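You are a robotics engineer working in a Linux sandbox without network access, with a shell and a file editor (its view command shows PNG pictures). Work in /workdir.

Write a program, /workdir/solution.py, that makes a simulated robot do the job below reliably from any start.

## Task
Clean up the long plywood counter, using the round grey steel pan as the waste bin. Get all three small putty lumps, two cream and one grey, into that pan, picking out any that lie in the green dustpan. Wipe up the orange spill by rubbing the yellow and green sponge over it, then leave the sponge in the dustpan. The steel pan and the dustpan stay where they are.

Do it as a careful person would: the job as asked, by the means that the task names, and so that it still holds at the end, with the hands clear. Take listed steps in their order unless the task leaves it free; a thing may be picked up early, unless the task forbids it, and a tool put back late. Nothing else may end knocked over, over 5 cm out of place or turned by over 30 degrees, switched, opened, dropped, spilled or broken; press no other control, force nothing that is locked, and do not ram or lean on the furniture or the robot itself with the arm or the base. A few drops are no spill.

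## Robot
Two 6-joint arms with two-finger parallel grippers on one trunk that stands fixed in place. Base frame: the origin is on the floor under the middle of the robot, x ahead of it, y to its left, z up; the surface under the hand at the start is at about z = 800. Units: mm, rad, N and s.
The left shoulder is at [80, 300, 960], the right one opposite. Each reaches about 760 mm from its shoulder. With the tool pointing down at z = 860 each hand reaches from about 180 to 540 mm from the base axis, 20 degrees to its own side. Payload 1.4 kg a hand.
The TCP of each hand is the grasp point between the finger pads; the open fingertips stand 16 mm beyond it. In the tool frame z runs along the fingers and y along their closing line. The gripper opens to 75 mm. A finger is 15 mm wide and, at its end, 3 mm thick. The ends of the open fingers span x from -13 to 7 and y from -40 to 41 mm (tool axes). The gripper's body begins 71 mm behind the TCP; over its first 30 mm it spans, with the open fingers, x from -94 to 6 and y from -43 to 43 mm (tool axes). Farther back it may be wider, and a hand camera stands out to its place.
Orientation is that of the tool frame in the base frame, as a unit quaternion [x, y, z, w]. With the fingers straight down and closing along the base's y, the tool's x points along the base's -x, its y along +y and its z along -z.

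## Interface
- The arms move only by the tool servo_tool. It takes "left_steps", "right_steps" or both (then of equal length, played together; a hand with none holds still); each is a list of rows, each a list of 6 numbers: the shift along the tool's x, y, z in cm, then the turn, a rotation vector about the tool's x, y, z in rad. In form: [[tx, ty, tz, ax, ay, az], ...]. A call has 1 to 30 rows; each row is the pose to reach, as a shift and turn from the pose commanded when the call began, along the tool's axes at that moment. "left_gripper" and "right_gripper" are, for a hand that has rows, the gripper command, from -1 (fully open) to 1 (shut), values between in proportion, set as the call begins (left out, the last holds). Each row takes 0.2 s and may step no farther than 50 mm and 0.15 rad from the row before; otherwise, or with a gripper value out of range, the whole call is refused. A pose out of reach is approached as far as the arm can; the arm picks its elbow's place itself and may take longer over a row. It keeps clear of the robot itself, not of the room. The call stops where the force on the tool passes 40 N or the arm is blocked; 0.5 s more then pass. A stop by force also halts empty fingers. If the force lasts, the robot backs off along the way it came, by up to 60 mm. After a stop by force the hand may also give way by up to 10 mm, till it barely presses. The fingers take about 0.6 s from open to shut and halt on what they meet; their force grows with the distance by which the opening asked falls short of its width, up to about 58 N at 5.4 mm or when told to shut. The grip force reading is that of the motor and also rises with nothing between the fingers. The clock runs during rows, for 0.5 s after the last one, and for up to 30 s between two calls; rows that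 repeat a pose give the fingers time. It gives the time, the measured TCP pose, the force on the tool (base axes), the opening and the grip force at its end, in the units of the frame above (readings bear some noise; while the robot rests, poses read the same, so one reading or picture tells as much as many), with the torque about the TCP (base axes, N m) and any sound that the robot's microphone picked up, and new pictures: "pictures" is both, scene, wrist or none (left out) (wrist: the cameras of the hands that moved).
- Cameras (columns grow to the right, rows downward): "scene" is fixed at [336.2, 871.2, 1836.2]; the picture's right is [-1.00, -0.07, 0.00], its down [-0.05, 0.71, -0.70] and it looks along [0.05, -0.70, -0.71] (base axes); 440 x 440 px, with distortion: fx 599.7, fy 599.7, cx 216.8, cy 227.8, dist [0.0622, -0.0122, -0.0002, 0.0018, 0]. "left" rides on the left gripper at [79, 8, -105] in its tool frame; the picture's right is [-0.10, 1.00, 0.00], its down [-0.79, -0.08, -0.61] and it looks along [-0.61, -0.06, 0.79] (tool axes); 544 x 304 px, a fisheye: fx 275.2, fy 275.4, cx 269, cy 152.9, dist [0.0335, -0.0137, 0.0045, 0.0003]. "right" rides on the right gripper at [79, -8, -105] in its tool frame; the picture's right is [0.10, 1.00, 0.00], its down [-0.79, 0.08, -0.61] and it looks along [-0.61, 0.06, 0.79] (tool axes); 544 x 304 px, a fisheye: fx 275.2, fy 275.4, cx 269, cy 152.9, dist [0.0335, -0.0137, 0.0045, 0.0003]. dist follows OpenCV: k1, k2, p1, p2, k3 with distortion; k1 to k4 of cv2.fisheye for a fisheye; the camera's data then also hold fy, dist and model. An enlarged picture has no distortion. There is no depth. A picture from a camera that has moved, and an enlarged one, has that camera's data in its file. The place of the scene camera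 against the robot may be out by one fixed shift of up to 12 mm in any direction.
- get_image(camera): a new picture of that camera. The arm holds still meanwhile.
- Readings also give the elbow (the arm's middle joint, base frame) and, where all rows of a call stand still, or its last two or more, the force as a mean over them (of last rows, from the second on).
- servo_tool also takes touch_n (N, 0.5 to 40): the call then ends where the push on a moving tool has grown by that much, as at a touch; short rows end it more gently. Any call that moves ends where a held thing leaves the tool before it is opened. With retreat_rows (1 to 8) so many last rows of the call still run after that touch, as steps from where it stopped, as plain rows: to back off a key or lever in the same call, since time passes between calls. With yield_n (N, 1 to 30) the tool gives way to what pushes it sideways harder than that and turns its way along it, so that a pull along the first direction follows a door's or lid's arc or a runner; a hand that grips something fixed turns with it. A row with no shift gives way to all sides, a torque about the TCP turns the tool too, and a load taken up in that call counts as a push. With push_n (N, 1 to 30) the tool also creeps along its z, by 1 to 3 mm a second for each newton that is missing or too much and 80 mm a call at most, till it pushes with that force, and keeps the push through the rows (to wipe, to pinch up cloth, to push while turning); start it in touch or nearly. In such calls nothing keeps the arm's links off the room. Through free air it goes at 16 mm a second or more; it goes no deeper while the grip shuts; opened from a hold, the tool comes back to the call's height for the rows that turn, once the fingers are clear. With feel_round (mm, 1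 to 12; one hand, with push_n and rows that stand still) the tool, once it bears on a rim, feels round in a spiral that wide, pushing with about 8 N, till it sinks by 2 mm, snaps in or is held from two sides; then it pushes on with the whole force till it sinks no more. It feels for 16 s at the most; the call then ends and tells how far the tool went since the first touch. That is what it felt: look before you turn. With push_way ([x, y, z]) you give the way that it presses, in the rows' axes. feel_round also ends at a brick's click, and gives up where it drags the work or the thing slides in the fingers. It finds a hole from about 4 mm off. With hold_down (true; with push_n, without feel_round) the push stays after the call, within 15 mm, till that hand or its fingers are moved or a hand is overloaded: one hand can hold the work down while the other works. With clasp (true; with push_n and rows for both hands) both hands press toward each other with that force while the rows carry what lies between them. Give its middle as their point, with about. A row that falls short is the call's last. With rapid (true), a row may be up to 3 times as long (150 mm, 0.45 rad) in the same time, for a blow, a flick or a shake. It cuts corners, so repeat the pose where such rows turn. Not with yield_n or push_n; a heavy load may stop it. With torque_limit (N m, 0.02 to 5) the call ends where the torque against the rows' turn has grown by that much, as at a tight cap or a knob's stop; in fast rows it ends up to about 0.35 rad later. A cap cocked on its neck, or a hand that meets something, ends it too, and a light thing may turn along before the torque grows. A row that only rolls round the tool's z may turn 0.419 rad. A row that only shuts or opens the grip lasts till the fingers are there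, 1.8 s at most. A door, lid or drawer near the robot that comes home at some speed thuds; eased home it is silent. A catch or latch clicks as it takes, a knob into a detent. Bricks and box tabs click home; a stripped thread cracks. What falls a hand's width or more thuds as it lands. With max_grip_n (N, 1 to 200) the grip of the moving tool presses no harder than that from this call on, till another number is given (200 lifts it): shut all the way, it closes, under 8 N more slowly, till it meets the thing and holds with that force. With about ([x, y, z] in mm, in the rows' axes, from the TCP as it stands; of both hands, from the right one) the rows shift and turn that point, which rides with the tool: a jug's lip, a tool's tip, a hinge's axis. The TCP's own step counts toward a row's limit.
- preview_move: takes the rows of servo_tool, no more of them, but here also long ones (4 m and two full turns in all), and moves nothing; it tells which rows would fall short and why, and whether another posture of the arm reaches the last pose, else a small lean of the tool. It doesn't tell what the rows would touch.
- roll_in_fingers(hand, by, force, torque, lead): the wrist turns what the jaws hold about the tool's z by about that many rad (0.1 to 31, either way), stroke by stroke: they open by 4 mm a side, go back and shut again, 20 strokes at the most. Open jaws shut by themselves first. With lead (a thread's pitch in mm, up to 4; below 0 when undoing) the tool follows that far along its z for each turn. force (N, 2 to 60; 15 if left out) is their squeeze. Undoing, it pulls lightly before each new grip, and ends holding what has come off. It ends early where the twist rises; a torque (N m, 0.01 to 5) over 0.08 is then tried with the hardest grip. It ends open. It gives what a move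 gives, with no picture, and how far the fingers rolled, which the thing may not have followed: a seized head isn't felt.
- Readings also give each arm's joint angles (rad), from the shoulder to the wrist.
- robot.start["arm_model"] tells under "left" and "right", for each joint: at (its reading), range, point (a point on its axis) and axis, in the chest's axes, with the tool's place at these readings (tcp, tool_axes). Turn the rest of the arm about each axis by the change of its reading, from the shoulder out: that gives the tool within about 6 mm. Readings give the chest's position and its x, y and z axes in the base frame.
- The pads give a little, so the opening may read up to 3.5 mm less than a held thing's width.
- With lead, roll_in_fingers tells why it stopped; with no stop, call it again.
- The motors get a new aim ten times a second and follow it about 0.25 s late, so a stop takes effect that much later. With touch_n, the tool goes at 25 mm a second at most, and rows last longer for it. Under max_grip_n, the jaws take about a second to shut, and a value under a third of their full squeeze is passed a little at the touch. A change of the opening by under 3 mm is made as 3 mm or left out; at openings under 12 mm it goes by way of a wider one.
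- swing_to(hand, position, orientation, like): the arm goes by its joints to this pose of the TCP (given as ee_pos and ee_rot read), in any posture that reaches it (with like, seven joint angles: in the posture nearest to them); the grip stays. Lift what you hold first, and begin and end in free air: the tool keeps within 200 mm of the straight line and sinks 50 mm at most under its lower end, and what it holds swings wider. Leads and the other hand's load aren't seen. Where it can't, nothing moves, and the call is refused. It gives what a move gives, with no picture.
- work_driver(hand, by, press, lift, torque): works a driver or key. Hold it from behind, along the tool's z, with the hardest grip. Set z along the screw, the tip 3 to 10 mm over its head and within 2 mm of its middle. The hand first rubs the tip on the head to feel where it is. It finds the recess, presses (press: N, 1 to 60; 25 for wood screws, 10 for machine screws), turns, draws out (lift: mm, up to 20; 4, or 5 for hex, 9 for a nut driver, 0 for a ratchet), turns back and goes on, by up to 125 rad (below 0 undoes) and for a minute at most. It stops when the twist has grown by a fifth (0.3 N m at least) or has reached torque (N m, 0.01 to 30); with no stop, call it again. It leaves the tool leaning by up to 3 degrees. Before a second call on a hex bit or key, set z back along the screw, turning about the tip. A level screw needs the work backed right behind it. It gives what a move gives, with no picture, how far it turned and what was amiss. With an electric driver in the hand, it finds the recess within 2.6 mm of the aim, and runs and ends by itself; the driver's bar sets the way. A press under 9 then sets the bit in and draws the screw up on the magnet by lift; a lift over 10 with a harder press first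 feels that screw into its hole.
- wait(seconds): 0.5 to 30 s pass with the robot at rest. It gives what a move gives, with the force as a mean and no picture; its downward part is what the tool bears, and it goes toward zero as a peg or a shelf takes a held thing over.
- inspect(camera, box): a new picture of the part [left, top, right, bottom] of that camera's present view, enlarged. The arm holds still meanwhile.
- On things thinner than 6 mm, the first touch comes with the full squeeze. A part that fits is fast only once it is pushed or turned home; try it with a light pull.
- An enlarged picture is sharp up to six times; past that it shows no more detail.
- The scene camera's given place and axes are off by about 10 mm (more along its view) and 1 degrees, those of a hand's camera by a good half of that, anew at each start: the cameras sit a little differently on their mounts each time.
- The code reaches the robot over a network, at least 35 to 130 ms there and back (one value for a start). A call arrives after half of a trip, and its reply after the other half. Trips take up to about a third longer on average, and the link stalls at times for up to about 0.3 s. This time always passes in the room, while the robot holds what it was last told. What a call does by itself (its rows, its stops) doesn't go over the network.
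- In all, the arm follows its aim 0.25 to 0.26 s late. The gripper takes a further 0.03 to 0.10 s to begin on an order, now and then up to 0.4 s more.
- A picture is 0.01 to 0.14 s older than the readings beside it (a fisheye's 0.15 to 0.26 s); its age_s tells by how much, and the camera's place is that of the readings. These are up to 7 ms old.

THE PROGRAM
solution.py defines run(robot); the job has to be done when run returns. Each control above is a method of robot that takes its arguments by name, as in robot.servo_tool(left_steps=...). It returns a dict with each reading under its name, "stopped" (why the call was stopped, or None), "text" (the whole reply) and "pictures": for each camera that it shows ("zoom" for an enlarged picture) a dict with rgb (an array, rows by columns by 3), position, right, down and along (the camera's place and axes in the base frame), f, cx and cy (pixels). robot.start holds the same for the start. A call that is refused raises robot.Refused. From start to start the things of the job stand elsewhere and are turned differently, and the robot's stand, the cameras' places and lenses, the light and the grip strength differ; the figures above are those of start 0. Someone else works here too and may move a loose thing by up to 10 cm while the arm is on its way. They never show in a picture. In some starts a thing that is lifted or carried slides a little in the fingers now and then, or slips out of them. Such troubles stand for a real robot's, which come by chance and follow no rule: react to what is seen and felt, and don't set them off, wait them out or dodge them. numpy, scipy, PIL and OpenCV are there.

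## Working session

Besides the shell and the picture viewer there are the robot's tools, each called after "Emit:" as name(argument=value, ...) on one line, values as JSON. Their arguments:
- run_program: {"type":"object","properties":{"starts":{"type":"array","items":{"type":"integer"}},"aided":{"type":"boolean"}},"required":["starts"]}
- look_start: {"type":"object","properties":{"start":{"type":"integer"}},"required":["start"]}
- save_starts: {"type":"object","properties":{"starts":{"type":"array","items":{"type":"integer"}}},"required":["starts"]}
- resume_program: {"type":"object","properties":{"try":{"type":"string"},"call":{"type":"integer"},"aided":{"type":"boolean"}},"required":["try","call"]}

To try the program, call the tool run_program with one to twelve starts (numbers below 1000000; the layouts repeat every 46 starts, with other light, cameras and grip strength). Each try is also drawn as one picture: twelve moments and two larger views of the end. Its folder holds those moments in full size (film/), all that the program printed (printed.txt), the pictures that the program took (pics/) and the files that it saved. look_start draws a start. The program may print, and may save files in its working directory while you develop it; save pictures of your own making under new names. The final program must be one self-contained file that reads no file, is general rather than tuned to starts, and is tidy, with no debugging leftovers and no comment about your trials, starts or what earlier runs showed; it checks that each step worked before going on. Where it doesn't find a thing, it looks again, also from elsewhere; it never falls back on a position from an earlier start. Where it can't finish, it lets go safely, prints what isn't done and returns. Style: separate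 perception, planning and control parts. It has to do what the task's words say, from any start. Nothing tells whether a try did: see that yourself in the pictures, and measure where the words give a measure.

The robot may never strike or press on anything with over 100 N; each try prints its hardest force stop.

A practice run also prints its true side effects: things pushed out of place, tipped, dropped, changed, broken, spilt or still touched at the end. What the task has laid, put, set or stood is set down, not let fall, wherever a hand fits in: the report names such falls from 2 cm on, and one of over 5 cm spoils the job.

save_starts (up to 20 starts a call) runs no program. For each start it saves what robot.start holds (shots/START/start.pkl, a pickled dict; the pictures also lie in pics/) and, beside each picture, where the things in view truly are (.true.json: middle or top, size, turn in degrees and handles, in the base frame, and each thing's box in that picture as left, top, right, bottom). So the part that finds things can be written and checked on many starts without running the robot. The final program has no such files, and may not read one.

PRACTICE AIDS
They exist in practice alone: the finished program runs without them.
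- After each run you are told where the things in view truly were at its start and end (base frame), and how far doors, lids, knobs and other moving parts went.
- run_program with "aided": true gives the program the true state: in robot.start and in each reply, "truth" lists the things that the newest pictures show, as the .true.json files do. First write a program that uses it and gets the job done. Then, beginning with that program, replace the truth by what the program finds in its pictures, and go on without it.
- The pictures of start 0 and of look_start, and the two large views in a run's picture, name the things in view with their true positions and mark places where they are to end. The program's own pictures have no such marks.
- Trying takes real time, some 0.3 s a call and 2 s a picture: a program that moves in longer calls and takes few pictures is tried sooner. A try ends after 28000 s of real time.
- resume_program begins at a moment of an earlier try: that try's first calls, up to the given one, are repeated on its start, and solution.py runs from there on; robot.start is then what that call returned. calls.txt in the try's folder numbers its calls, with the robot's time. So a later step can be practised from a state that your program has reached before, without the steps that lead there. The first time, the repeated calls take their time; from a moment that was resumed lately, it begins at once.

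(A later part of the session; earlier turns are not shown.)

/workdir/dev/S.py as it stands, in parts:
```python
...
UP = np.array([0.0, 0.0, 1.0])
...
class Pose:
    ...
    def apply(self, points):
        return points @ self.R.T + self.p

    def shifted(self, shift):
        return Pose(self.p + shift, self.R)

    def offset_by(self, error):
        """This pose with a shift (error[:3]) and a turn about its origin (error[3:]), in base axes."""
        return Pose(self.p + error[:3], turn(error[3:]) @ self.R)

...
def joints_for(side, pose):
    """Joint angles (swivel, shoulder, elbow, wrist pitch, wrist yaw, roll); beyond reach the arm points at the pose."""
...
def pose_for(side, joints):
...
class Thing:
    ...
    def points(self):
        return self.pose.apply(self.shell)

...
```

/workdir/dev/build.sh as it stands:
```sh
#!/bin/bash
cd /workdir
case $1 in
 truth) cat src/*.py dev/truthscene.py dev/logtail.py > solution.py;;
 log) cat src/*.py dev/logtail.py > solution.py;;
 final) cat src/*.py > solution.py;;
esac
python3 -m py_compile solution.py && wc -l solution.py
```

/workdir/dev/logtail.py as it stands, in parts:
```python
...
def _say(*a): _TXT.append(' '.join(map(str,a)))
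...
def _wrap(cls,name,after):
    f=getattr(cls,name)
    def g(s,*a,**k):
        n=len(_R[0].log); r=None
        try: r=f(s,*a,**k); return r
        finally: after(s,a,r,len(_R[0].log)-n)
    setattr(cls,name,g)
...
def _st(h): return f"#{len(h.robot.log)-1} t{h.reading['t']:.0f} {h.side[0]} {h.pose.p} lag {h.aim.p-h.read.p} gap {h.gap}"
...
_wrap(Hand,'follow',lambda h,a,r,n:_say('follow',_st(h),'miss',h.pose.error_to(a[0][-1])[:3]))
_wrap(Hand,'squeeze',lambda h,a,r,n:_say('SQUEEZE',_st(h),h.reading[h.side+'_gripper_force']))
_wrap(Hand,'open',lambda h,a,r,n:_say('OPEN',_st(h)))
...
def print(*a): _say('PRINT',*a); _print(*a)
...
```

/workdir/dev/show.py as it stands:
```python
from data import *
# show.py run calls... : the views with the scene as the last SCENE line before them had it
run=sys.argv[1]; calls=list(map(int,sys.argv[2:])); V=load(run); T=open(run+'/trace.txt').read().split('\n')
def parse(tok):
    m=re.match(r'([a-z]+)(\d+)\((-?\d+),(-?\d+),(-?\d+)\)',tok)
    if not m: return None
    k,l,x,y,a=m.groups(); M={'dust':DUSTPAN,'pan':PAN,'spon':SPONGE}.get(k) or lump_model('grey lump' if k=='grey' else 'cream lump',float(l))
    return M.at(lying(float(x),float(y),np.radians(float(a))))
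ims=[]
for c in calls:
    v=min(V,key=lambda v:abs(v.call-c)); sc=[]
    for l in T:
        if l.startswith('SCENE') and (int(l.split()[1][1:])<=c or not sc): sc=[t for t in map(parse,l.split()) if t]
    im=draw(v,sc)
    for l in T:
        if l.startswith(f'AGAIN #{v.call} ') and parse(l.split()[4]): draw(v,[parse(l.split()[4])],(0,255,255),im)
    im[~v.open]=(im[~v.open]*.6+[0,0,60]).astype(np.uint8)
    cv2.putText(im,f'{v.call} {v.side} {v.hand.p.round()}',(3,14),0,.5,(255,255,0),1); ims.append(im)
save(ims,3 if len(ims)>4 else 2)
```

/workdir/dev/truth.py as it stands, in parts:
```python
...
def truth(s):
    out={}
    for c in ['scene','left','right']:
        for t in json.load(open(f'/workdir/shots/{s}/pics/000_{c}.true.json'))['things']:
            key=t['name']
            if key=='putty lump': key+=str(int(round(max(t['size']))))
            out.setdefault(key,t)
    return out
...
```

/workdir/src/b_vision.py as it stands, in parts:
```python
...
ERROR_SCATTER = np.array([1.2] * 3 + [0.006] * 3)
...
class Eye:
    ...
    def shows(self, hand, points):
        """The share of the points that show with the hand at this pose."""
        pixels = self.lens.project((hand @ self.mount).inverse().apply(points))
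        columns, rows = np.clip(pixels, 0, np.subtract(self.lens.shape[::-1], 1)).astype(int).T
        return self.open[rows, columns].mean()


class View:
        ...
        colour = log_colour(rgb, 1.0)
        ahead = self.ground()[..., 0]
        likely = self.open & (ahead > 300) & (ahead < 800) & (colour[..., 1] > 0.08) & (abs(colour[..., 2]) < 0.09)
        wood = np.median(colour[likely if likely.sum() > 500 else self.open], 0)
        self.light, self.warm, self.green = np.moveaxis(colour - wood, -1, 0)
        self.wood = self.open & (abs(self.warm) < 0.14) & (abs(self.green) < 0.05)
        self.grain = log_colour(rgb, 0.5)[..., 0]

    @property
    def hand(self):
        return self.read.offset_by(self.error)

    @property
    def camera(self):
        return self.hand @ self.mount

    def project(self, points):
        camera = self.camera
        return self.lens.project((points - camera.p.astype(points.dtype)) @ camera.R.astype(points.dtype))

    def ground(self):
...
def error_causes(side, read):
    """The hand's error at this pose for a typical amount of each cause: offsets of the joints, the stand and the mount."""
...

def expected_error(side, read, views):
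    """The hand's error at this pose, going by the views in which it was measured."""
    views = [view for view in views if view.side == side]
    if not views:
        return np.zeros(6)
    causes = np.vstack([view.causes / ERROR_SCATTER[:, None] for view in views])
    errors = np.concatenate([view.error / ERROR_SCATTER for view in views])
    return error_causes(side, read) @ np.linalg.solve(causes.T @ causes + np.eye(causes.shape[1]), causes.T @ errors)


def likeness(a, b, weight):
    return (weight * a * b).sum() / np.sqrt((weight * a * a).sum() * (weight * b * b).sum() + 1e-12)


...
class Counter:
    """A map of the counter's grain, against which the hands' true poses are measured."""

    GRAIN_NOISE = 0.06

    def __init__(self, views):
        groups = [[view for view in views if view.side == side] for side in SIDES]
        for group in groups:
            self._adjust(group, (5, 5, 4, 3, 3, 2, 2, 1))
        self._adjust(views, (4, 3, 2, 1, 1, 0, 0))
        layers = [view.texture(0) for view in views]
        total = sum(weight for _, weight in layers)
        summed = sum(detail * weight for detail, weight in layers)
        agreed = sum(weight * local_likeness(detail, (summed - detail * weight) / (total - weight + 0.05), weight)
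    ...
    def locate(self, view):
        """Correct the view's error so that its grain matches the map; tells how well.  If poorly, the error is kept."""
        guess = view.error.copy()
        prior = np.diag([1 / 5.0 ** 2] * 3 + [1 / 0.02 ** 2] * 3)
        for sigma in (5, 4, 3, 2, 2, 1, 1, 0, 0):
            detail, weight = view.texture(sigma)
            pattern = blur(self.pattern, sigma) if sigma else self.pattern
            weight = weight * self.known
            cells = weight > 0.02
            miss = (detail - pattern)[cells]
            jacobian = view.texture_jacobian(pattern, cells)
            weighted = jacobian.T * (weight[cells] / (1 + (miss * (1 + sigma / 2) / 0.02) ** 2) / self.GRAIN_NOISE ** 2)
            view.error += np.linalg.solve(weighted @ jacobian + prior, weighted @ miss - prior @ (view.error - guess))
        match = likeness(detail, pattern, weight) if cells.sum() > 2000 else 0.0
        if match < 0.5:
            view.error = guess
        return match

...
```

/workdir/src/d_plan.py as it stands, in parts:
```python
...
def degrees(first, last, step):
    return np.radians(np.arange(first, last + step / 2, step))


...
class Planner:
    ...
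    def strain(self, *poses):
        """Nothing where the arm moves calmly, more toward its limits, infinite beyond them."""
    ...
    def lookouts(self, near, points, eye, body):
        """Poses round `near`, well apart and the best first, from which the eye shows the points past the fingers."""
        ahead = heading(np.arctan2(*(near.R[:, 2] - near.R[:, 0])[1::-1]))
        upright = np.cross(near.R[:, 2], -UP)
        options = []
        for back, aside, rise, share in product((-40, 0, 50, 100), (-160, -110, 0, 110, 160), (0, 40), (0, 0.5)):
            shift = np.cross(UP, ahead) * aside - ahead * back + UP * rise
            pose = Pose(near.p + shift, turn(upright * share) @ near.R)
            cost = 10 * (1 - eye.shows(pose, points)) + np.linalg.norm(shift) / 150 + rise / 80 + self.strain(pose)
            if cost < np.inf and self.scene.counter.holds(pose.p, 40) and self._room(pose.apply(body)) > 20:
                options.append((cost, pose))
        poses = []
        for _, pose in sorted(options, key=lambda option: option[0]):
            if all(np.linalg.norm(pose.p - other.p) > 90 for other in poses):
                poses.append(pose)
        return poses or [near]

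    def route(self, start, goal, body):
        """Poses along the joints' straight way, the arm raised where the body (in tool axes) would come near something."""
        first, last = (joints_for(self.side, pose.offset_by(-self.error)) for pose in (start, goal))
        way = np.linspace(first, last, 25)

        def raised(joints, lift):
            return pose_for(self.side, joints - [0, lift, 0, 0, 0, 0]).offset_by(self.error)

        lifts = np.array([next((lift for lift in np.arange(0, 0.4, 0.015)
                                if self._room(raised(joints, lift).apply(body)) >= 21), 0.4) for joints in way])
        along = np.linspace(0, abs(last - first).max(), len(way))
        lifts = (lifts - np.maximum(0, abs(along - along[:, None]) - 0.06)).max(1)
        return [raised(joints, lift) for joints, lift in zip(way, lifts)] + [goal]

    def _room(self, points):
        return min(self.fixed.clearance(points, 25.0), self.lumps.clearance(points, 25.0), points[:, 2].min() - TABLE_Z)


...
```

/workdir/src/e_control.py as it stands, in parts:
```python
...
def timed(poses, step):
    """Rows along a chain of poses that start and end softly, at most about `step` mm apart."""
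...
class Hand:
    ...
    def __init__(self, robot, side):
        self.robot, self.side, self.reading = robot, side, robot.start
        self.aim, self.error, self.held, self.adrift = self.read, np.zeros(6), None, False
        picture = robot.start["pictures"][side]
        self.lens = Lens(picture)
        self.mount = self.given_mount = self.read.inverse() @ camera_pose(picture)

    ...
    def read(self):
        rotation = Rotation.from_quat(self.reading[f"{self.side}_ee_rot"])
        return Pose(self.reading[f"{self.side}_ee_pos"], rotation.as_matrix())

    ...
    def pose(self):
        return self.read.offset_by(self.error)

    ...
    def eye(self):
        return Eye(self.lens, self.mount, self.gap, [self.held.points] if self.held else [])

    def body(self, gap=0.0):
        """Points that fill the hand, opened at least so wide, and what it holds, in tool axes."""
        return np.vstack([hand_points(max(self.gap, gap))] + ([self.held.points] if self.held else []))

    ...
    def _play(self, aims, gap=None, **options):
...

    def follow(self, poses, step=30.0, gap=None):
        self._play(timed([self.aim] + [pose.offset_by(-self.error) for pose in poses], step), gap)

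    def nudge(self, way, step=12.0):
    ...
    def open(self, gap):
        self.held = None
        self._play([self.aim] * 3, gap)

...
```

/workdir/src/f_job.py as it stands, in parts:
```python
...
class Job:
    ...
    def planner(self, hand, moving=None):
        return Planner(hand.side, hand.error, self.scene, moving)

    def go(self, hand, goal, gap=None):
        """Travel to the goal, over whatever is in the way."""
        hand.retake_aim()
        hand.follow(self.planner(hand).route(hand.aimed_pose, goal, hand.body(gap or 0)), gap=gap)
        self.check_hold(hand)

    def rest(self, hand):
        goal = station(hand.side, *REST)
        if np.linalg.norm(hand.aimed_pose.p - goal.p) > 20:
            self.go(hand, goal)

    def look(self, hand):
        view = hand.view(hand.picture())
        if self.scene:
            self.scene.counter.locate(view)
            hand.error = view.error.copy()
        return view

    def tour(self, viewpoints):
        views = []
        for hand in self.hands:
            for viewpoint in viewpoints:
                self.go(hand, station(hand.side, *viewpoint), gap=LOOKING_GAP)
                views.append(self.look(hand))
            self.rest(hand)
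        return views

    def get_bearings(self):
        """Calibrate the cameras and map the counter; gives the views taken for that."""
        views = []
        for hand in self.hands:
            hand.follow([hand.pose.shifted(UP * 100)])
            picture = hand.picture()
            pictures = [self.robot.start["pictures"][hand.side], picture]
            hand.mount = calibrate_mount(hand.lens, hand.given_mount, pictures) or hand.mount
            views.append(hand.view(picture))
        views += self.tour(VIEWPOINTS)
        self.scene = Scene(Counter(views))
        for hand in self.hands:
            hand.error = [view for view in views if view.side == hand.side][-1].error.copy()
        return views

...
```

```bash
cd /workdir && python3 - <<'E'
def sub(f,a,b,n=1):
    s=open(f).read(); assert s.count(a)>=1,(f,a); open(f,'w').write(s.replace(a,b,n))
f='src/b_vision.py'
s=open(f).read()
a=s.index("def expected_error("); b=s.index("def likeness(")
s=s[:a]+'''class Misreading:
    """Tells one hand's error in advance at any pose, from the views in which it was measured."""

    def __init__(self, side):
        self.side, self.causes, self.errors = side, [], []

    def add(self, view):
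        self.causes.append(view.causes / ERROR_SCATTER[:, None])
        self.errors.append(view.error / ERROR_SCATTER)

    def at(self, read):
        if not self.causes:
            return np.zeros(6)
        causes, errors = np.vstack(self.causes), np.concatenate(self.errors)
        return error_causes(self.side, read) @ np.linalg.solve(causes.T @ causes + np.eye(causes.shape[1]), causes.T @ errors)


'''+s[b:]
open(f,'w').write(s)
sub(f,"    GRAIN_NOISE = 0.06\n","    GRAIN_NOISE = 0.06\n    GOOD_MATCH = 0.55\n")
sub(f,"if match < 0.5:","if match < self.GOOD_MATCH:")

f='src/d_plan.py'
s=open(f).read()
a=s.index("    def route(self"); b=s.index("    def _room(self")
s=s[:a]+'''    def route(self, start, goal, goal_error, body):
        """Aims along the joints' straight way, the arm raised where the body (in tool axes) would come near something."""
        goal = goal.offset_by(-goal_error)
        way = np.linspace(joints_for(self.side, start), joints_for(self.side, goal), 25)

        def raised(joints, lift):
            return pose_for(self.side, joints - [0, lift, 0, 0, 0, 0])

        def least_lift(joints, error):
            return next((lift for lift in np.arange(0, 0.4, 0.015)
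                         if self._room(raised(joints, lift).offset_by(error).apply(body)) >= 21), 0.4)

        lifts = np.array(list(map(least_lift, way, np.linspace(self.error, goal_error, len(way)))))
        along = np.linspace(0, abs(way[-1] - way[0]).max(), len(way))
        lifts = (lifts - np.maximum(0, abs(along - along[:, None]) - 0.06)).max(1)
        return list(map(raised, way, lifts)) + [goal]

'''+s[b:]
open(f,'w').write(s)
sub(f,'''        for back, aside, rise, share in product((-40, 0, 50, 100), (-160, -110, 0, 110, 160), (0, 40), (0, 0.5)):''',
'''        for back, aside, rise, share in product(range(-50, 151, 50), (-160, -110, 0, 110, 160), (0, 40), (0, 0.5, 1)):''')
sub(f,'''            cost = 10 * (1 - eye.shows(pose, points)) + np.linalg.norm(shift) / 150 + rise / 80 + self.strain(pose)
''','''            sight = (pose @ eye.mount).p - points.mean(0)
            cost = (10 * (1 - eye.shows(pose, points)) + 8 * max(0, 0.7 - sight[2] / np.linalg.norm(sight))
                    + np.linalg.norm(shift) / 150 + rise / 80 + self.strain(pose))
''')

f='src/e_control.py'
sub(f,'''        picture = robot.start["pictures"][side]
''','''        self.misreading = Misreading(side)
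        picture = robot.start["pictures"][side]
''')
sub(f,'''    def follow(self, poses, step=30.0, gap=None):
        self._play(timed([self.aim] + [pose.offset_by(-self.error) for pose in poses], step), gap)
''','''    def travel(self, aims, error, gap):
        """Go along a route to where the hand's error is expected to be the given one."""
        self._play(timed([self.aim] + aims, 30.0), gap)
        self.error = error

    def follow(self, poses, step):
        self._play(timed([self.aim] + [pose.offset_by(-self.error) for pose in poses], step))
''')
f='src/f_job.py'
sub(f,'''        hand.follow(self.planner(hand).route(hand.aimed_pose, goal, hand.body(gap or 0)), gap=gap)
''','''        error = hand.misreading.at(goal)
        hand.travel(self.planner(hand).route(hand.aim, goal, error, hand.body(gap or 0)), error, gap)
''')
sub(f,'''        if self.scene:
            self.scene.counter.locate(view)
            hand.error = view.error.copy()
''','''        if self.scene and self.scene.counter.locate(view) >= Counter.GOOD_MATCH:
            hand.error = view.error.copy()
            hand.misreading.add(view)
''')
sub(f,"hand.follow([hand.pose.shifted(UP * 100)])","hand.follow([hand.pose.shifted(UP * 100)], step=30)")
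sub(f,'''        for hand in self.hands:
            hand.error = [view for view in views if view.side == hand.side][-1].error.copy()
''','''        for hand in self.hands:
            for view in views:
                if view.side == hand.side:
                    hand.misreading.add(view)
            hand.error = hand.misreading.at(hand.read)
''')
sub(f,"np.linalg.norm(hand.aimed_pose.p - goal.p) > 20","np.linalg.norm(hand.aim.p - goal.p) > 40")
f='src/e_control.py'
sub(f,'''    @property
    def aimed_pose(self):
        return self.aim.offset_by(self.error)

''','')
sub('dev/logtail.py',"_wrap(Hand,'squeeze'","_wrap(Hand,'travel',lambda h,a,r,n:_say('travel',_st(h),'err',h.error[:3],np.degrees(h.error[3:])))\n_wrap(Hand,'squeeze'")
E
dev/build.sh log; python3 - <<'E'
import json,glob
print(open('/workdir/dev/truth.py').read())
E
```

```text
1569 solution.py
import json, numpy as np, pickle
def truth(s):
    out={}
    for c in ['scene','left','right']:
        for t in json.load(open(f'/workdir/shots/{s}/pics/000_{c}.true.json'))['things']:
            key=t['name']
            if key=='putty lump': key+=str(int(round(max(t['size']))))
            out.setdefault(key,t)
    return out
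if __name__=='__main__':
  for s in range(60):
    T=truth(s)
    d=pickle.load(open(f'/workdir/shots/{s}/start.pkl','rb'))
    l=f"{s:2d} L{[int(x) for x in d['left_ee_pos']]} R{[int(x) for x in d['right_ee_pos']]}"
    for k in sorted(T):
        t=T[k]
        if 'switch' in k: continue
        c=t['centre']
        l+=f" {k.replace('putty ','').replace('disc ','').replace('masonry ','').replace('drip ','').replace('dustpan','dust')}({c[0]:.0f},{c[1]:.0f}"+(f",{t['yaw']:.0f}" if 'yaw' in t and 'drip' not in k else '')+")"
    print(l.replace(', ',','))
```

Emit:
run_program(starts=[105,126,135,97,104,121])

```text
start 105: the program ran to its end; ended at 526 s after 261 calls; force stops 0; side effects: none; picture: runs/016_start105/film.png
truly, at the start (base frame, mm): putty lump middle [550.0, -270.0, 818.0], turned -90.0 degrees; drip pan middle [682.0, -7.0, 825.0], turned 37.0 degrees; putty lump middle [547.0, 185.0, 810.0], turned 172.0 degrees; putty lump middle [476.0, 200.0, 807.0], turned -126.0 degrees; sponge middle [473.0, -67.0, 816.0]; dustpan middle [512.0, -270.0, 832.0], turned 0.0 degrees; disc sander switch middle [476.0, 530.0, 871.0], slid to -0.0 (shut 0.0, open 12.0); disc sander middle [473.0, 536.0, 856.0], turned -58.0 degrees; masonry bit middle [770.0, 199.0, 805.0], turned -82.0 degrees
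truly, at the end (base frame, mm): putty lump middle [693.0, 4.0, 818.0], turned 2.0 degrees; drip pan middle [682.0, -7.0, 825.0], turned 37.0 degrees; putty lump middle [681.0, -26.0, 814.0], turned 152.0 degrees; putty lump middle [720.0, -25.0, 811.0], turned 176.0 degrees; sponge middle [564.0, -264.0, 820.0]; dustpan middle [512.0, -270.0, 832.0], turned 0.0 degrees; disc sander switch middle [476.0, 530.0, 871.0], slid to -0.0 (shut 0.0, open 12.0); disc sander middle [473.0, 536.0, 856.0], turned -58.0 degrees
truly, parts that move: disc sander switch slides from 0 (shut) to 12 (open) mm: -0 at the start, -0 to -0 on the way, -0 at the end
Done.

start 126: the program ran to its end; ended at 556 s after 288 calls; force stops 0; side effects: none; picture: runs/016_start126/film.png
truly, at the start (base frame, mm): putty lump middle [550.0, -220.0, 818.0], turned -90.0 degrees; drip pan middle [699.0, 3.0, 825.0], turned 105.0 degrees; putty lump middle [559.0, 155.0, 810.0], turned -148.0 degrees; putty lump middle [475.0, 364.0, 807.0], turned -156.0 degrees; sponge middle [530.0, -19.0, 816.0]; dustpan middle [512.0, -220.0, 832.0], turned 0.0 degrees; disc sander switch middle [476.0, 580.0, 871.0], slid to -0.0 (shut 0.0, open 12.0); disc sander middle [473.0, 586.0, 856.0], turned -58.0 degrees; masonry bit middle [770.0, 249.0, 805.0], turned -82.0 degrees
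truly, at the end (base frame, mm): putty lump middle [678.0, -26.0, 822.0], turned -42.0 degrees; drip pan middle [699.0, 3.0, 825.0], turned 105.0 degrees; putty lump middle [697.0, -1.0, 814.0], turned 141.0 degrees; putty lump middle [736.0, -13.0, 811.0], turned 170.0 degrees; sponge middle [585.0, -216.0, 820.0]; dustpan middle [513.0, -220.0, 832.0], turned 0.0 degrees; disc sander switch middle [476.0, 580.0, 871.0], slid to -0.0 (shut 0.0, open 12.0); disc sander middle [473.0, 586.0, 856.0], turned -58.0 degrees
truly, parts that move: disc sander switch slides from 0 (shut) to 12 (open) mm: -0 at the start, -0 to -0 on the way, -0 at the end
Done.

start 135: the program ran to its end; ended at 526 s after 275 calls; force stops 0; side effects: none; picture: runs/016_start135/film.png
truly, at the start (base frame, mm): putty lump middle [550.0, -270.0, 818.0], turned -90.0 degrees; drip pan middle [700.0, 9.0, 825.0], turned 164.0 degrees; putty lump middle [653.0, 161.0, 810.0], turned -60.0 degrees; putty lump middle [579.0, 161.0, 807.0], turned 68.0 degrees; sponge middle [457.0, -57.0, 816.0]; dustpan middle [512.0, -270.0, 832.0], turned 0.0 degrees; disc sander switch middle [476.0, 530.0, 871.0], slid to -0.0 (shut 0.0, open 12.0); disc sander middle [473.0, 536.0, 856.0], turned -58.0 degrees; masonry bit middle [770.0, 199.0, 805.0], turned -82.0 degrees
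truly, at the end (base frame, mm): putty lump middle [692.0, 22.0, 818.0], turned 42.0 degrees; drip pan middle [700.0, 9.0, 825.0], turned 164.0 degrees; putty lump middle [717.0, -8.0, 814.0], turned 16.0 degrees; putty lump middle [742.0, 30.0, 811.0], turned -83.0 degrees; sponge middle [565.0, -269.0, 820.0]; dustpan middle [512.0, -270.0, 832.0], turned 0.0 degrees; disc sander switch middle [476.0, 530.0, 871.0], slid to -0.0 (shut 0.0, open 12.0); disc sander middle [473.0, 536.0, 856.0], turned -58.0 degrees
truly, parts that move: disc sander switch slides from 0 (shut) to 12 (open) mm: -0 at the start, -0 to -0 on the way, -0 at the end
Done.

start 97: the program ran to its end; ended at 522 s after 285 calls; force stops 0; side effects: none; picture: runs/016_start97/film.png
truly, at the start (base frame, mm): putty lump middle [550.0, -220.0, 818.0], turned -90.0 degrees; drip pan middle [631.0, 45.0, 825.0], turned -19.0 degrees; putty lump middle [608.0, 277.0, 810.0], turned -139.0 degrees; putty lump middle [491.0, 385.0, 807.0], turned -123.0 degrees; sponge middle [406.0, 2.0, 816.0]; dustpan middle [512.0, -220.0, 832.0], turned 0.0 degrees; disc sander switch middle [476.0, 580.0, 871.0], slid to -0.0 (shut 0.0, open 12.0); disc sander middle [473.0, 586.0, 856.0], turned -58.0 degrees; masonry bit middle [770.0, 249.0, 805.0], turned -82.0 degrees
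truly, at the end (base frame, mm): putty lump middle [601.0, 38.0, 825.0], turned -119.0 degrees; drip pan middle [631.0, 45.0, 825.0], turned -19.0 degrees; putty lump middle [634.0, 44.0, 814.0], turned 162.0 degrees; putty lump middle [672.0, 44.0, 811.0], turned -54.0 degrees; sponge middle [575.0, -220.0, 820.0]; dustpan middle [513.0, -220.0, 832.0], turned 0.0 degrees; disc sander switch middle [476.0, 580.0, 871.0], slid to -0.0 (shut 0.0, open 12.0); disc sander middle [473.0, 586.0, 856.0], turned -58.0 degrees
truly, parts that move: disc sander switch slides from 0 (shut) to 12 (open) mm: -0 at the start, -0 to -0 on the way, -0 at the end
Done.

start 104: the program ran to its end; ended at 1361 s after 644 calls; force stops 0; side effects: none; picture: runs/016_start104/film.png
truly, at the start (base frame, mm): putty lump middle [550.0, -270.0, 818.0], turned -90.0 degrees; drip pan middle [628.0, 8.0, 825.0], turned -114.0 degrees; putty lump middle [547.0, 177.0, 810.0], turned 80.0 degrees; putty lump middle [499.0, 333.0, 807.0], turned 79.0 degrees; sponge middle [396.0, -78.0, 816.0]; dustpan middle [512.0, -270.0, 832.0], turned 0.0 degrees; disc sander switch middle [476.0, 530.0, 871.0], slid to -0.0 (shut 0.0, open 12.0); disc sander middle [473.0, 536.0, 856.0], turned -58.0 degrees; masonry bit middle [770.0, 199.0, 805.0], turned -82.0 degrees
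truly, at the end (base frame, mm): putty lump middle [640.0, -8.0, 826.0], turned -143.0 degrees; drip pan middle [628.0, 8.0, 825.0], turned -114.0 degrees; putty lump middle [658.0, 22.0, 814.0], turned -4.0 degrees; putty lump middle [608.0, 1.0, 811.0], turned -112.0 degrees; sponge middle [587.0, -260.0, 836.0]; dustpan middle [513.0, -270.0, 832.0], turned 0.0 degrees; disc sander switch middle [476.0, 530.0, 871.0], slid to -0.0 (shut 0.0, open 12.0); disc sander middle [473.0, 536.0, 856.0], turned -58.0 degrees
truly, parts that move: disc sander switch slides from 0 (shut) to 12 (open) mm: -0 at the start, -0 to -0 on the way, -0 at the end
Not done: sponge into the dustpan

start 121: the program ran to its end; ended at 520 s after 255 calls; force stops 0; side effects: none; picture: runs/016_start121/film.png
truly, at the start (base frame, mm): putty lump middle [500.0, -270.0, 818.0], turned -90.0 degrees; drip pan middle [586.0, -21.0, 825.0], turned -70.0 degrees; putty lump middle [437.0, 237.0, 810.0], turned -21.0 degrees; putty lump middle [504.0, 233.0, 807.0], turned 39.0 degrees; sponge middle [354.0, -86.0, 816.0]; dustpan middle [462.0, -270.0, 832.0], turned 0.0 degrees; disc sander switch middle [426.0, 530.0, 871.0], slid to -0.0 (shut 0.0, open 12.0); disc sander middle [423.0, 536.0, 856.0], turned -58.0 degrees; masonry bit middle [720.0, 199.0, 805.0], turned -82.0 degrees
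truly, at the end (base frame, mm): putty lump middle [599.0, -4.0, 822.0], turned -164.0 degrees; drip pan middle [587.0, -21.0, 825.0], turned -70.0 degrees; putty lump middle [565.0, -25.0, 814.0], turned -44.0 degrees; putty lump middle [617.0, -27.0, 811.0], turned -36.0 degrees; sponge middle [509.0, -276.0, 820.0]; dustpan middle [462.0, -270.0, 832.0], turned 0.0 degrees; disc sander switch middle [426.0, 530.0, 871.0], slid to -0.0 (shut 0.0, open 12.0); disc sander middle [423.0, 536.0, 856.0], turned -58.0 degrees; socket box plug middle [180.0, -717.0, 1220.0], turned -180.0 degrees
truly, parts that move: disc sander switch slides from 0 (shut) to 12 (open) mm: -0 at the start, -0 to -0 on the way, -0 at the end
Done.
```

```bash
cd /workdir && grep -E "SCENE|SPILL|AGAIN|SEARCH.*spon|PRINT|STOP|SHORT|SQUEEZE|OPEN|SOUND|lower" runs/016_start104/trace.txt | cut -c1-170 | tail -42; awk '/SQUEEZE/{n++} n==4' runs/016_start104/trace.txt | head -42 | cut -c1-150
```

```text
SPILL #194 393 [461.2  59. ]
SCENE #194 dust219(550,-270,1) pan138(624,8,0) spon90(395,-78,114) binned 3 spill 393 clutter 5604 []
AGAIN #198 spon90(395,-78,114) -> spon90(399,-77,114) 0.88
AGAIN #204 spon90(399,-77,114) -> spon90(401,-79,115) 0.89
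  lower 5 #211 t401 r [404.8 -81.4 824.6] lag [ 0.9 -0.4  2.4] gap 74.8 miss [-2.7 -0.4  3.9]
SQUEEZE #212 t405 r [404.7 -80.9 824.8] lag [ 1.  -0.9  2.2] gap 24.6 10.8
SPILL #229 118 [435.7  61.6]
SPILL #245 0 
AGAIN #248 dust219(550,-270,1) -> dust219(552,-273,0) 0.80
  lower 8 #261 t504 r [ 564.7 -277.2  829.3] lag [-1.5  1.  -6.5] gap 24.6 miss [ 0.  -0.  -0.5]
OPEN #262 t505 r [ 564.7 -277.8  829.4] lag [-1.5  1.6 -6.6] gap 74.8
  SEARCH 12 0.14 spon90(590,-266,58) 0.00 spon90(515,-179,180)
SPILL #302 0 
SCENE #302 dust219(552,-270,0) pan138(625,8,0) None binned 3 spill 0 clutter 5544 ['sponge']
  SEARCH 24 0.13 spon90(594,-269,56) 0.04 spon90(498,-192,90)
SPILL #340 0 
SCENE #340 dust219(551,-270,0) pan138(625,8,0) None binned 3 spill 0 clutter 6628 ['sponge']
  SEARCH 12 0.13 spon90(593,-280,35) 0.00 spon90(512,-348,0) 0.00 spon90(500,-194,93)
SPILL #378 0 
SCENE #378 dust219(552,-270,0) pan138(625,8,0) None grey36(656,-175,128) binned 3 spill 0 clutter 5559 ['sponge']
  SEARCH 24 0.13 spon90(592,-270,54) 0.04 spon90(498,-193,89)
SPILL #416 0 
SCENE #416 dust219(552,-269,1) pan138(625,8,0) None binned 3 spill 0 clutter 6602 ['sponge']
  SEARCH 12 0.14 spon90(599,-275,34) 0.00 spon90(512,-348,0) 0.00 spon90(502,-193,87)
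SPILL #454 0 
SCENE #454 dust219(550,-270,1) pan138(624,8,0) None binned 3 spill 0 clutter 5543 ['sponge']
  SEARCH 24 0.13 spon90(592,-269,57) 0.04 spon90(498,-194,89)
SPILL #492 0 
SCENE #492 dust219(552,-269,0) pan138(625,8,0) None binned 3 spill 0 clutter 6478 ['sponge']
  SEARCH 12 0.14 spon90(590,-269,62) 0.00 spon90(512,-352,0) 0.00 spon90(533,-182,4)
SPILL #530 0 
SCENE #530 dust219(552,-271,0) pan138(625,8,0) None binned 3 spill 0 clutter 5528 ['sponge']
  SEARCH 24 0.13 spon90(593,-270,56) 0.06 spon90(497,-192,90)
SPILL #568 0 
SCENE #568 dust219(552,-268,0) pan138(625,8,0) None binned 3 spill 0 clutter 6652 ['sponge']
  SEARCH 12 0.13 spon90(598,-278,38) 0.00 spon90(512,-346,0) 0.00 spon90(500,-192,87)
SPILL #606 0 
SCENE #606 dust219(552,-270,1) pan138(625,8,0) None binned 3 spill 0 clutter 5538 ['sponge']
  SEARCH 24 0.13 spon90(594,-270,55) 0.04 spon90(498,-193,89)
SPILL #644 0 
SCENE #644 dust219(551,-268,0) pan138(625,8,0) None binned 3 spill 0 clutter 6557 ['sponge']
PRINT Not done: sponge into the dustpan
SQUEEZE #212 t405 r [404.7 -80.9 824.8] lag [ 1.  -0.9  2.2] gap 24.6 10.8
follow #213 t407 r [399.4 -83.7 860.4] lag [2.7 1.9 8.1] gap 24.6 miss [2.7 1.9 8.1]
travel #214 t412 r [485.9  15.2 857.7] lag [ 0.4  1.6 -2.9] gap 24.6 err [-3.4 -1.9  0.9] [ 0.5 -0.4 -0. ]
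  look #216 0.91 [-4.  -3.3  1.2] [ 0.1 -0.6 -0.6]
follow #217 t415 r [489.4  17.2 825.1] lag [ -3.1  -0.4 -11.3] gap 24.6 miss [ -3.1  -0.4 -11.3]
follow #218 t420 r [484.7  26.8 824.5] lag [  1.6 -10.  -10.7] gap 24.6 miss [  1.6 -10.  -10.7]
follow #219 t425 r [484.1  26.9 824.4] lag [  2.2 -10.1 -10.6] gap 24.6 miss [  2.2 -10.1 -10.6]
follow #220 t426 r [503.2  41.2 824.8] lag [  3.2  -0.4 -11. ] gap 24.6 miss [  3.2  -0.4 -11. ]
follow #221 t431 r [505.2  49.5 824.9] lag [  1.2  -8.7 -11.1] gap 24.6 miss [  1.2  -8.7 -11.1]
follow #222 t436 r [504.   50.6 824.9] lag [  2.4  -9.8 -11.1] gap 24.6 miss [  2.4  -9.8 -11.1]
follow #223 t438 r [504.7  43.  867.7] lag [ 1.7 -2.2 -2.9] gap 24.6 miss [ 1.7 -2.2 -2.9]
travel #224 t441 r [512.4 -50.1 901.6] lag [ 0.4 -0.4  8.4] gap 24.6 err [-4.  -1.9  1.6] [ 0.5 -0.5 -0.1]
  look #226 0.88 [-4.6  0.4  1. ] [ 0.1 -0.5 -0.1]
travel #227 t444 r [ 487.3 -156.8  902.7] lag [-1.1 -2.2  7.3] gap 24.6 err [-3.5 -0.9  2. ] [ 0.5 -0.5 -0.2]
  look #229 0.73 [-3.6  0.5  2.6] [ 0.4 -0.4 -0.1]
SPILL #229 118 [435.7  61.6]
travel #230 t448 r [460.9   8.9 856.4] lag [ 0.1  1.  -1.6] gap 24.6 err [-3.2 -0.8  0.7] [ 0.3 -0.5 -0.1]
  look #232 0.93 [-2.6 -1.7  0.2] [ 0.2 -0.6 -0.2]
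follow #233 t451 r [462.4  11.1 822.6] lag [ -1.4  -1.2 -13.8] gap 24.6 miss [ -1.4  -1.2 -13.8]
follow #234 t457 r [462.3  33.1 821.5] lag [ -1.3 -23.2 -12.7] gap 24.6 miss [ -1.3 -23.2 -12.7]
follow #235 t462 r [462.8  33.  821.5] lag [ -1.8 -23.1 -12.7] gap 24.6 miss [ -1.8 -23.1 -12.7]
follow #236 t463 r [467.6  28.3 822.5] lag [  2.  -13.4 -13.7] gap 24.6 miss [  2.  -13.4 -13.7]
follow #237 t468 r [471.1  37.7 821.7] lag [ -1.5 -22.8 -12.9] gap 24.6 miss [ -1.5 -22.8 -12.9]
follow #238 t474 r [471.2  38.1 821.5] lag [ -1.6 -23.2 -12.7] gap 24.6 miss [ -1.6 -23.2 -12.7]
follow #239 t476 r [464.9  15.9 852.6] lag [ 4.7 -1.  12.2] gap 24.6 miss [ 4.7 -1.  12.2]
travel #240 t478 r [514.8 -35.8 911.7] lag [ 1.1 -0.8 -1.7] gap 24.6 err [-4.2 -0.8  1.3] [ 0.4 -0.6 -0.1]
  look #242 0.92 [-4.1  1.3  1. ] [ 0.2 -0.6 -0. ]
travel #243 t481 r [ 453.1 -127.7  903.7] lag [ 0.8 -2.   6.3] gap 24.6 err [-2.9  0.   1.7] [ 0.4 -0.6 -0.2]
  look #245 0.76 [-4.4  2.9  1. ] [ 0.2 -0.8 -0.2]
SPILL #245 0 
travel #246 t487 r [ 511.4 -428.4  958.9] lag [ 0.4 -0.1  1.1] gap 24.6 err [-4.5 -0.1  2.9] [ 0.6 -1.  -0.1]
  look #248 0.88 [-4.7  1.3  2.2] [ 0.7 -0.9 -0.3]
AGAIN #248 dust219(550,-270,1) -> dust219(552,-273,0) 0.80
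travel #249 t491 r [ 547.9 -287.9  922.2] lag [-0.9  1.  -6.1] gap 24.6 err [-4.9  0.2  2.6] [ 0.5 -0.8 -0.1]
  look #251 0.70 [-3.3 -3.7  2.5] [ 0.9 -0.8 -0.1]
  settle 1 #252 t494 r [ 550.3 -284.6  895.6] lag [-0.3  0.4 -4.2] gap 24.6 miss [ 0.6 -0.2  1.6]
  settle 1 #253 t495 r [ 558.  -281.8  868.7] lag [-1.3  0.8 -6.1] gap 24.6 miss [-1.   0.4 -1.9]
  lower 8 #261 t504 r [ 564.7 -277.2  829.3] lag [-1.5  1.  -6.5] gap 24.6 miss [ 0.  -0.  -0.5]
OPEN #262 t505 r [ 564.7 -277.8  829.4] lag [-1.5  1.6 -6.6] gap 74.8
follow #263 t509 r [ 542.4 -287.9  916.5] lag [ 2.3 -0.3 11.1] gap 74.8 miss [ 2.3 -0.3 11.1]
travel #264 t513 r [ 273.6 -379.6  997.4] lag [-3.6 -0.4  2.6] gap 74.8 err [1.  1.6 1.8] [ 0.5 -1.  -0.3]
travel #265 t514 l [270.4 330.8 999.1] lag [-0.4 -0.8  0.9] gap 4.6 err [ 1.8 -1.   3.1] [0.  0.4 0.9]
```

View /workdir/runs/016_start104/film.png

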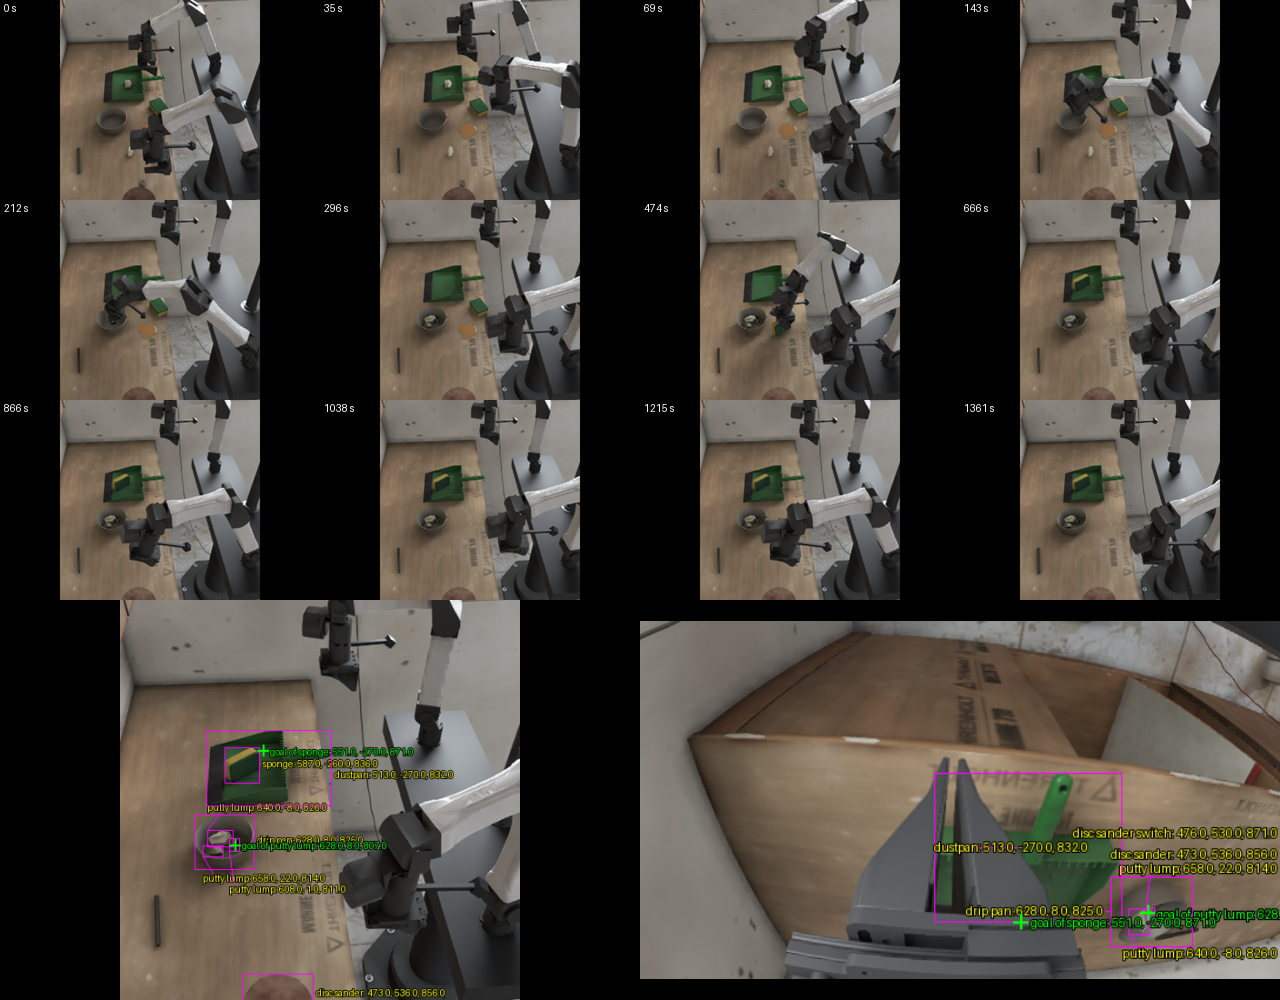

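```bash
cd /workdir/dev && python3 show.py ../runs/016_start104 198 204 216 248; for r in ../runs/01[3456]_*; do echo -n "$(basename $r): "; awk '/SQUEEZE/{l=$0; n=0; s=""} {if(match($0,/gap [0-9.]+/)){g=substr($0,RSTART+4,RLENGTH-4); if(g!=p && n<9){s=s" "g; n++}; p=g}} END{match(l,/\[[^]]*\]/); printf "%s %s |%s\n", substr(l,RSTART,RLENGTH), substr(l,length(l)-4), s}' $r/trace.txt; done
```

```text
013_start0: [396.  -41.7 830.9] 7 9.1 | 32.7 30.0 4.2 30.0 75.0 30.0 3.9
013_start12: [397.4 -80.1 827.6] 8 9.9 | 34.8 30.6 30.8 30.4 4.0 30.4 74.8 44.8 4.0
013_start15: [ 504.  -319.8  824.1]  17.9 | 37.4 36.5 50.5
013_start19: [ 452.6 -220.1  822. ]  19.1 | 37.1 37.0 36.6 50.6 40.3 16.5 3.8
013_start28: [295.8 -70.2 824. ] 1 9.9 | 38.1 35.5 35.6 35.5 3.6 35.5 74.6 40.6 4.3
013_start3: [ 414.2 -110.6  825.9] 6 9.5 | 38.6 35.9 5.1 35.9 75.0 7.0 3.6
013_start32: [508.5 -63.1 827.5] 2 9.6 | 35.2 32.6 4.4 32.6 74.8 23.8 4.1
013_start34: [527.1 -19.2 828.8] 8 9.6 | 30.8 24.9 25.2 24.9 25.2 24.9 4.8 24.9 75.0
014_start1: [360.4 -59.6 826.8] 0 9.6 | 37.0 33.5 4.3 33.5 74.8 48.1 4.3
014_start15: [ 462.7 -127.5  823.1]  10.1 | 39.4 38.0 36.8 5.2 36.8 74.8 4.1
014_start19: [367.2 -48.6 832.3] 2 9.8 | 32.2 29.8 28.5 4.3 28.5 28.6 75.0 4.5
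014_start2: [412.4 -57.4 824.8]  10.0 | 37.3 34.8 34.9 34.8 3.9 34.8 74.8 44.8 4.0
014_start22: [ 425.8 -121.1  826.8] 4 9.9 | 37.4 33.7 33.9 33.7 4.0 33.7 33.9 74.8 48.0
014_start39: [472.1 -50.2 830.6]  10.0 | 33.2 31.8 32.2 31.8 4.2 31.8 74.5 7.0 4.2
014_start7: [ 367.7 -110.1  826.8] 2 9.5 | 36.2 28.8 27.8 28.0 27.8 4.0 27.8 74.8 50.8
014_start9: [363.2 -65.3 825.1] 6 9.4 | 35.6 32.9 31.9 32.0 31.9 32.0 31.9 4.7 31.9
015_start101: [360.  -64.7 824.9]  10.2 | 36.0 33.6 75.2 4.4 56.8 4.0 4.4 4.0 4.4
015_start102: [383.7 -36.6 827.5] 5 9.4 | 35.5 30.0 27.8 27.0 75.1 4.1 45.1 4.1
016_start104: [404.7 -80.9 824.8]  10.8 | 24.6 74.8 4.6 53.9 4.0 4.6 4.0 4.6 4.0
016_start105: [468.6 -66.3 828.6] 4 9.7 | 33.4 26.5 26.7 26.5 26.7 74.5 4.4 59.8 3.9
016_start121: [349.7 -89.1 829.2] 8 9.7 | 33.8 27.7 27.2 27.4 27.2 27.4 74.7 4.1 50.8
016_start126: [522.7 -17.5 830. ] 4 9.3 | 30.4 24.1 23.4 23.8 23.4 23.8 23.4 74.9 4.3
016_start135: [454.  -66.1 825.7] 9 9.6 | 35.9 29.3 28.6 28.8 28.6 74.6 3.7 38.5 3.1
016_start97: [406.1  -2.7 828. ] 0 9.9 | 33.0 27.9 27.3 74.4 3.6 47.7 4.2
```

View /workdir/view/w.png

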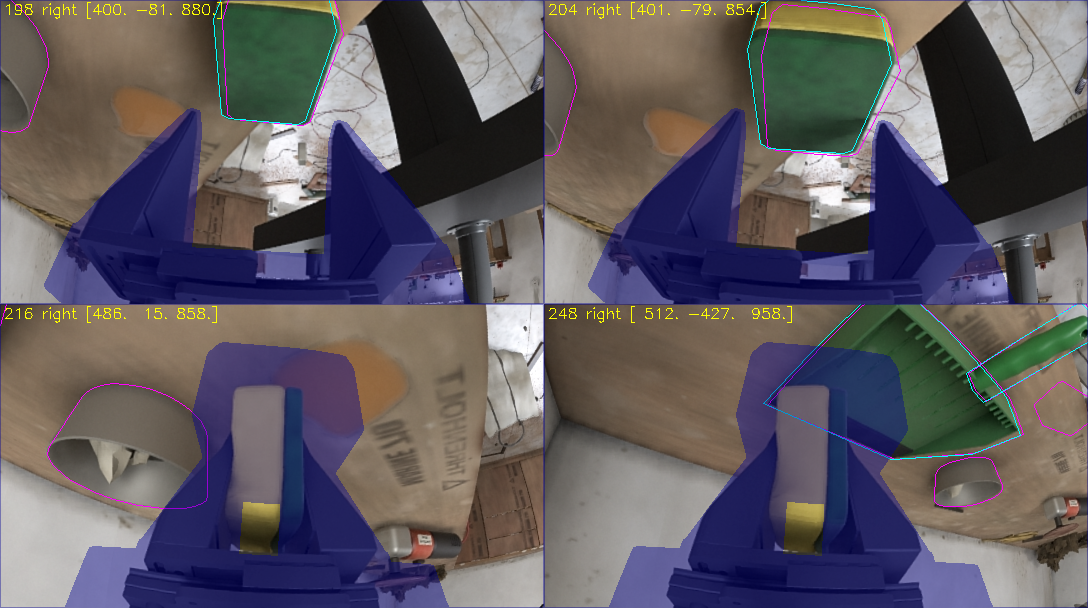

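```bash
cd /workdir && cp solution.py /tmp/sol_log.py && cat > solution.py <<'E'
import numpy as np
def sp(r):
    for t in r.get('truth',[]):
        if t['name']=='sponge': return {k:t[k] for k in t if k in('centre','tilt','size','foot_top_z')}
def run(robot):
    for g in (58,54,50,46,42,38,34,30):
        r=robot.servo_tool(right_steps=[[0]*6]*3,right_gripper=1-2*g/75,pictures='wrist',max_grip_n=200)
        print(g,r['right_finger_gap'],r['right_gripper_force'],r['right_ee_pos'],sp(r))
E
```

```text
(no output)
```

Emit:
resume_program(try="016_start104", call=211, aided=true)

```text
start 104: the program ran to its end; ended at 412 s after 8 calls; force stops 0; side effects: sponge is still touched; sponge was laid on the spill, not wiped over it; picture: runs/017_start104/film.png
truly, at the start (base frame, mm): putty lump middle [550.0, -270.0, 818.0], turned -90.0 degrees; drip pan middle [628.0, 8.0, 825.0], turned -114.0 degrees; putty lump middle [547.0, 177.0, 810.0], turned 80.0 degrees; putty lump middle [499.0, 333.0, 807.0], turned 79.0 degrees; sponge middle [396.0, -78.0, 816.0]; dustpan middle [512.0, -270.0, 832.0], turned 0.0 degrees; disc sander switch middle [476.0, 530.0, 871.0], slid to -0.0 (shut 0.0, open 12.0); disc sander middle [473.0, 536.0, 856.0], turned -58.0 degrees; masonry bit middle [770.0, 199.0, 805.0], turned -82.0 degrees
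truly, at the end (base frame, mm): putty lump middle [640.0, -8.0, 826.0], turned -143.0 degrees; drip pan middle [628.0, 8.0, 825.0], turned -114.0 degrees; putty lump middle [658.0, 22.0, 814.0], turned -4.0 degrees; putty lump middle [608.0, 1.0, 811.0], turned -112.0 degrees; sponge middle [390.0, -58.0, 833.0]; dustpan middle [513.0, -270.0, 832.0], turned 0.0 degrees; disc sander switch middle [476.0, 530.0, 871.0], slid to -0.0 (shut 0.0, open 12.0); disc sander middle [473.0, 536.0, 856.0], turned -58.0 degrees
truly, parts that move: disc sander switch slides from 0 (shut) to 12 (open) mm: -0 at the start, -0 to -0 on the way, -0 at the end
58 57.9 0.5 [402.6, -77.4, 823.7] {'centre': [389.0, -66.0, 834.0]}
54 53.0 0.4 [402.6, -77.6, 823.8] {'centre': [388.0, -65.0, 834.0]}
50 49.1 0.5 [402.5, -77.5, 823.8] {'centre': [388.0, -63.0, 834.0]}
46 45.1 0.4 [402.5, -77.6, 823.8] {'centre': [388.0, -61.0, 833.0]}
42 41.4 0.7 [402.5, -77.5, 823.8] {'centre': [388.0, -60.0, 833.0]}
38 37.4 1.5 [402.5, -77.6, 823.8] {'centre': [388.0, -59.0, 833.0]}
34 32.8 1.7 [402.4, -77.6, 823.8] {'centre': [389.0, -58.0, 833.0]}
30 29.5 3.6 [402.4, -77.6, 823.8] {'centre': [390.0, -58.0, 833.0]}
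```

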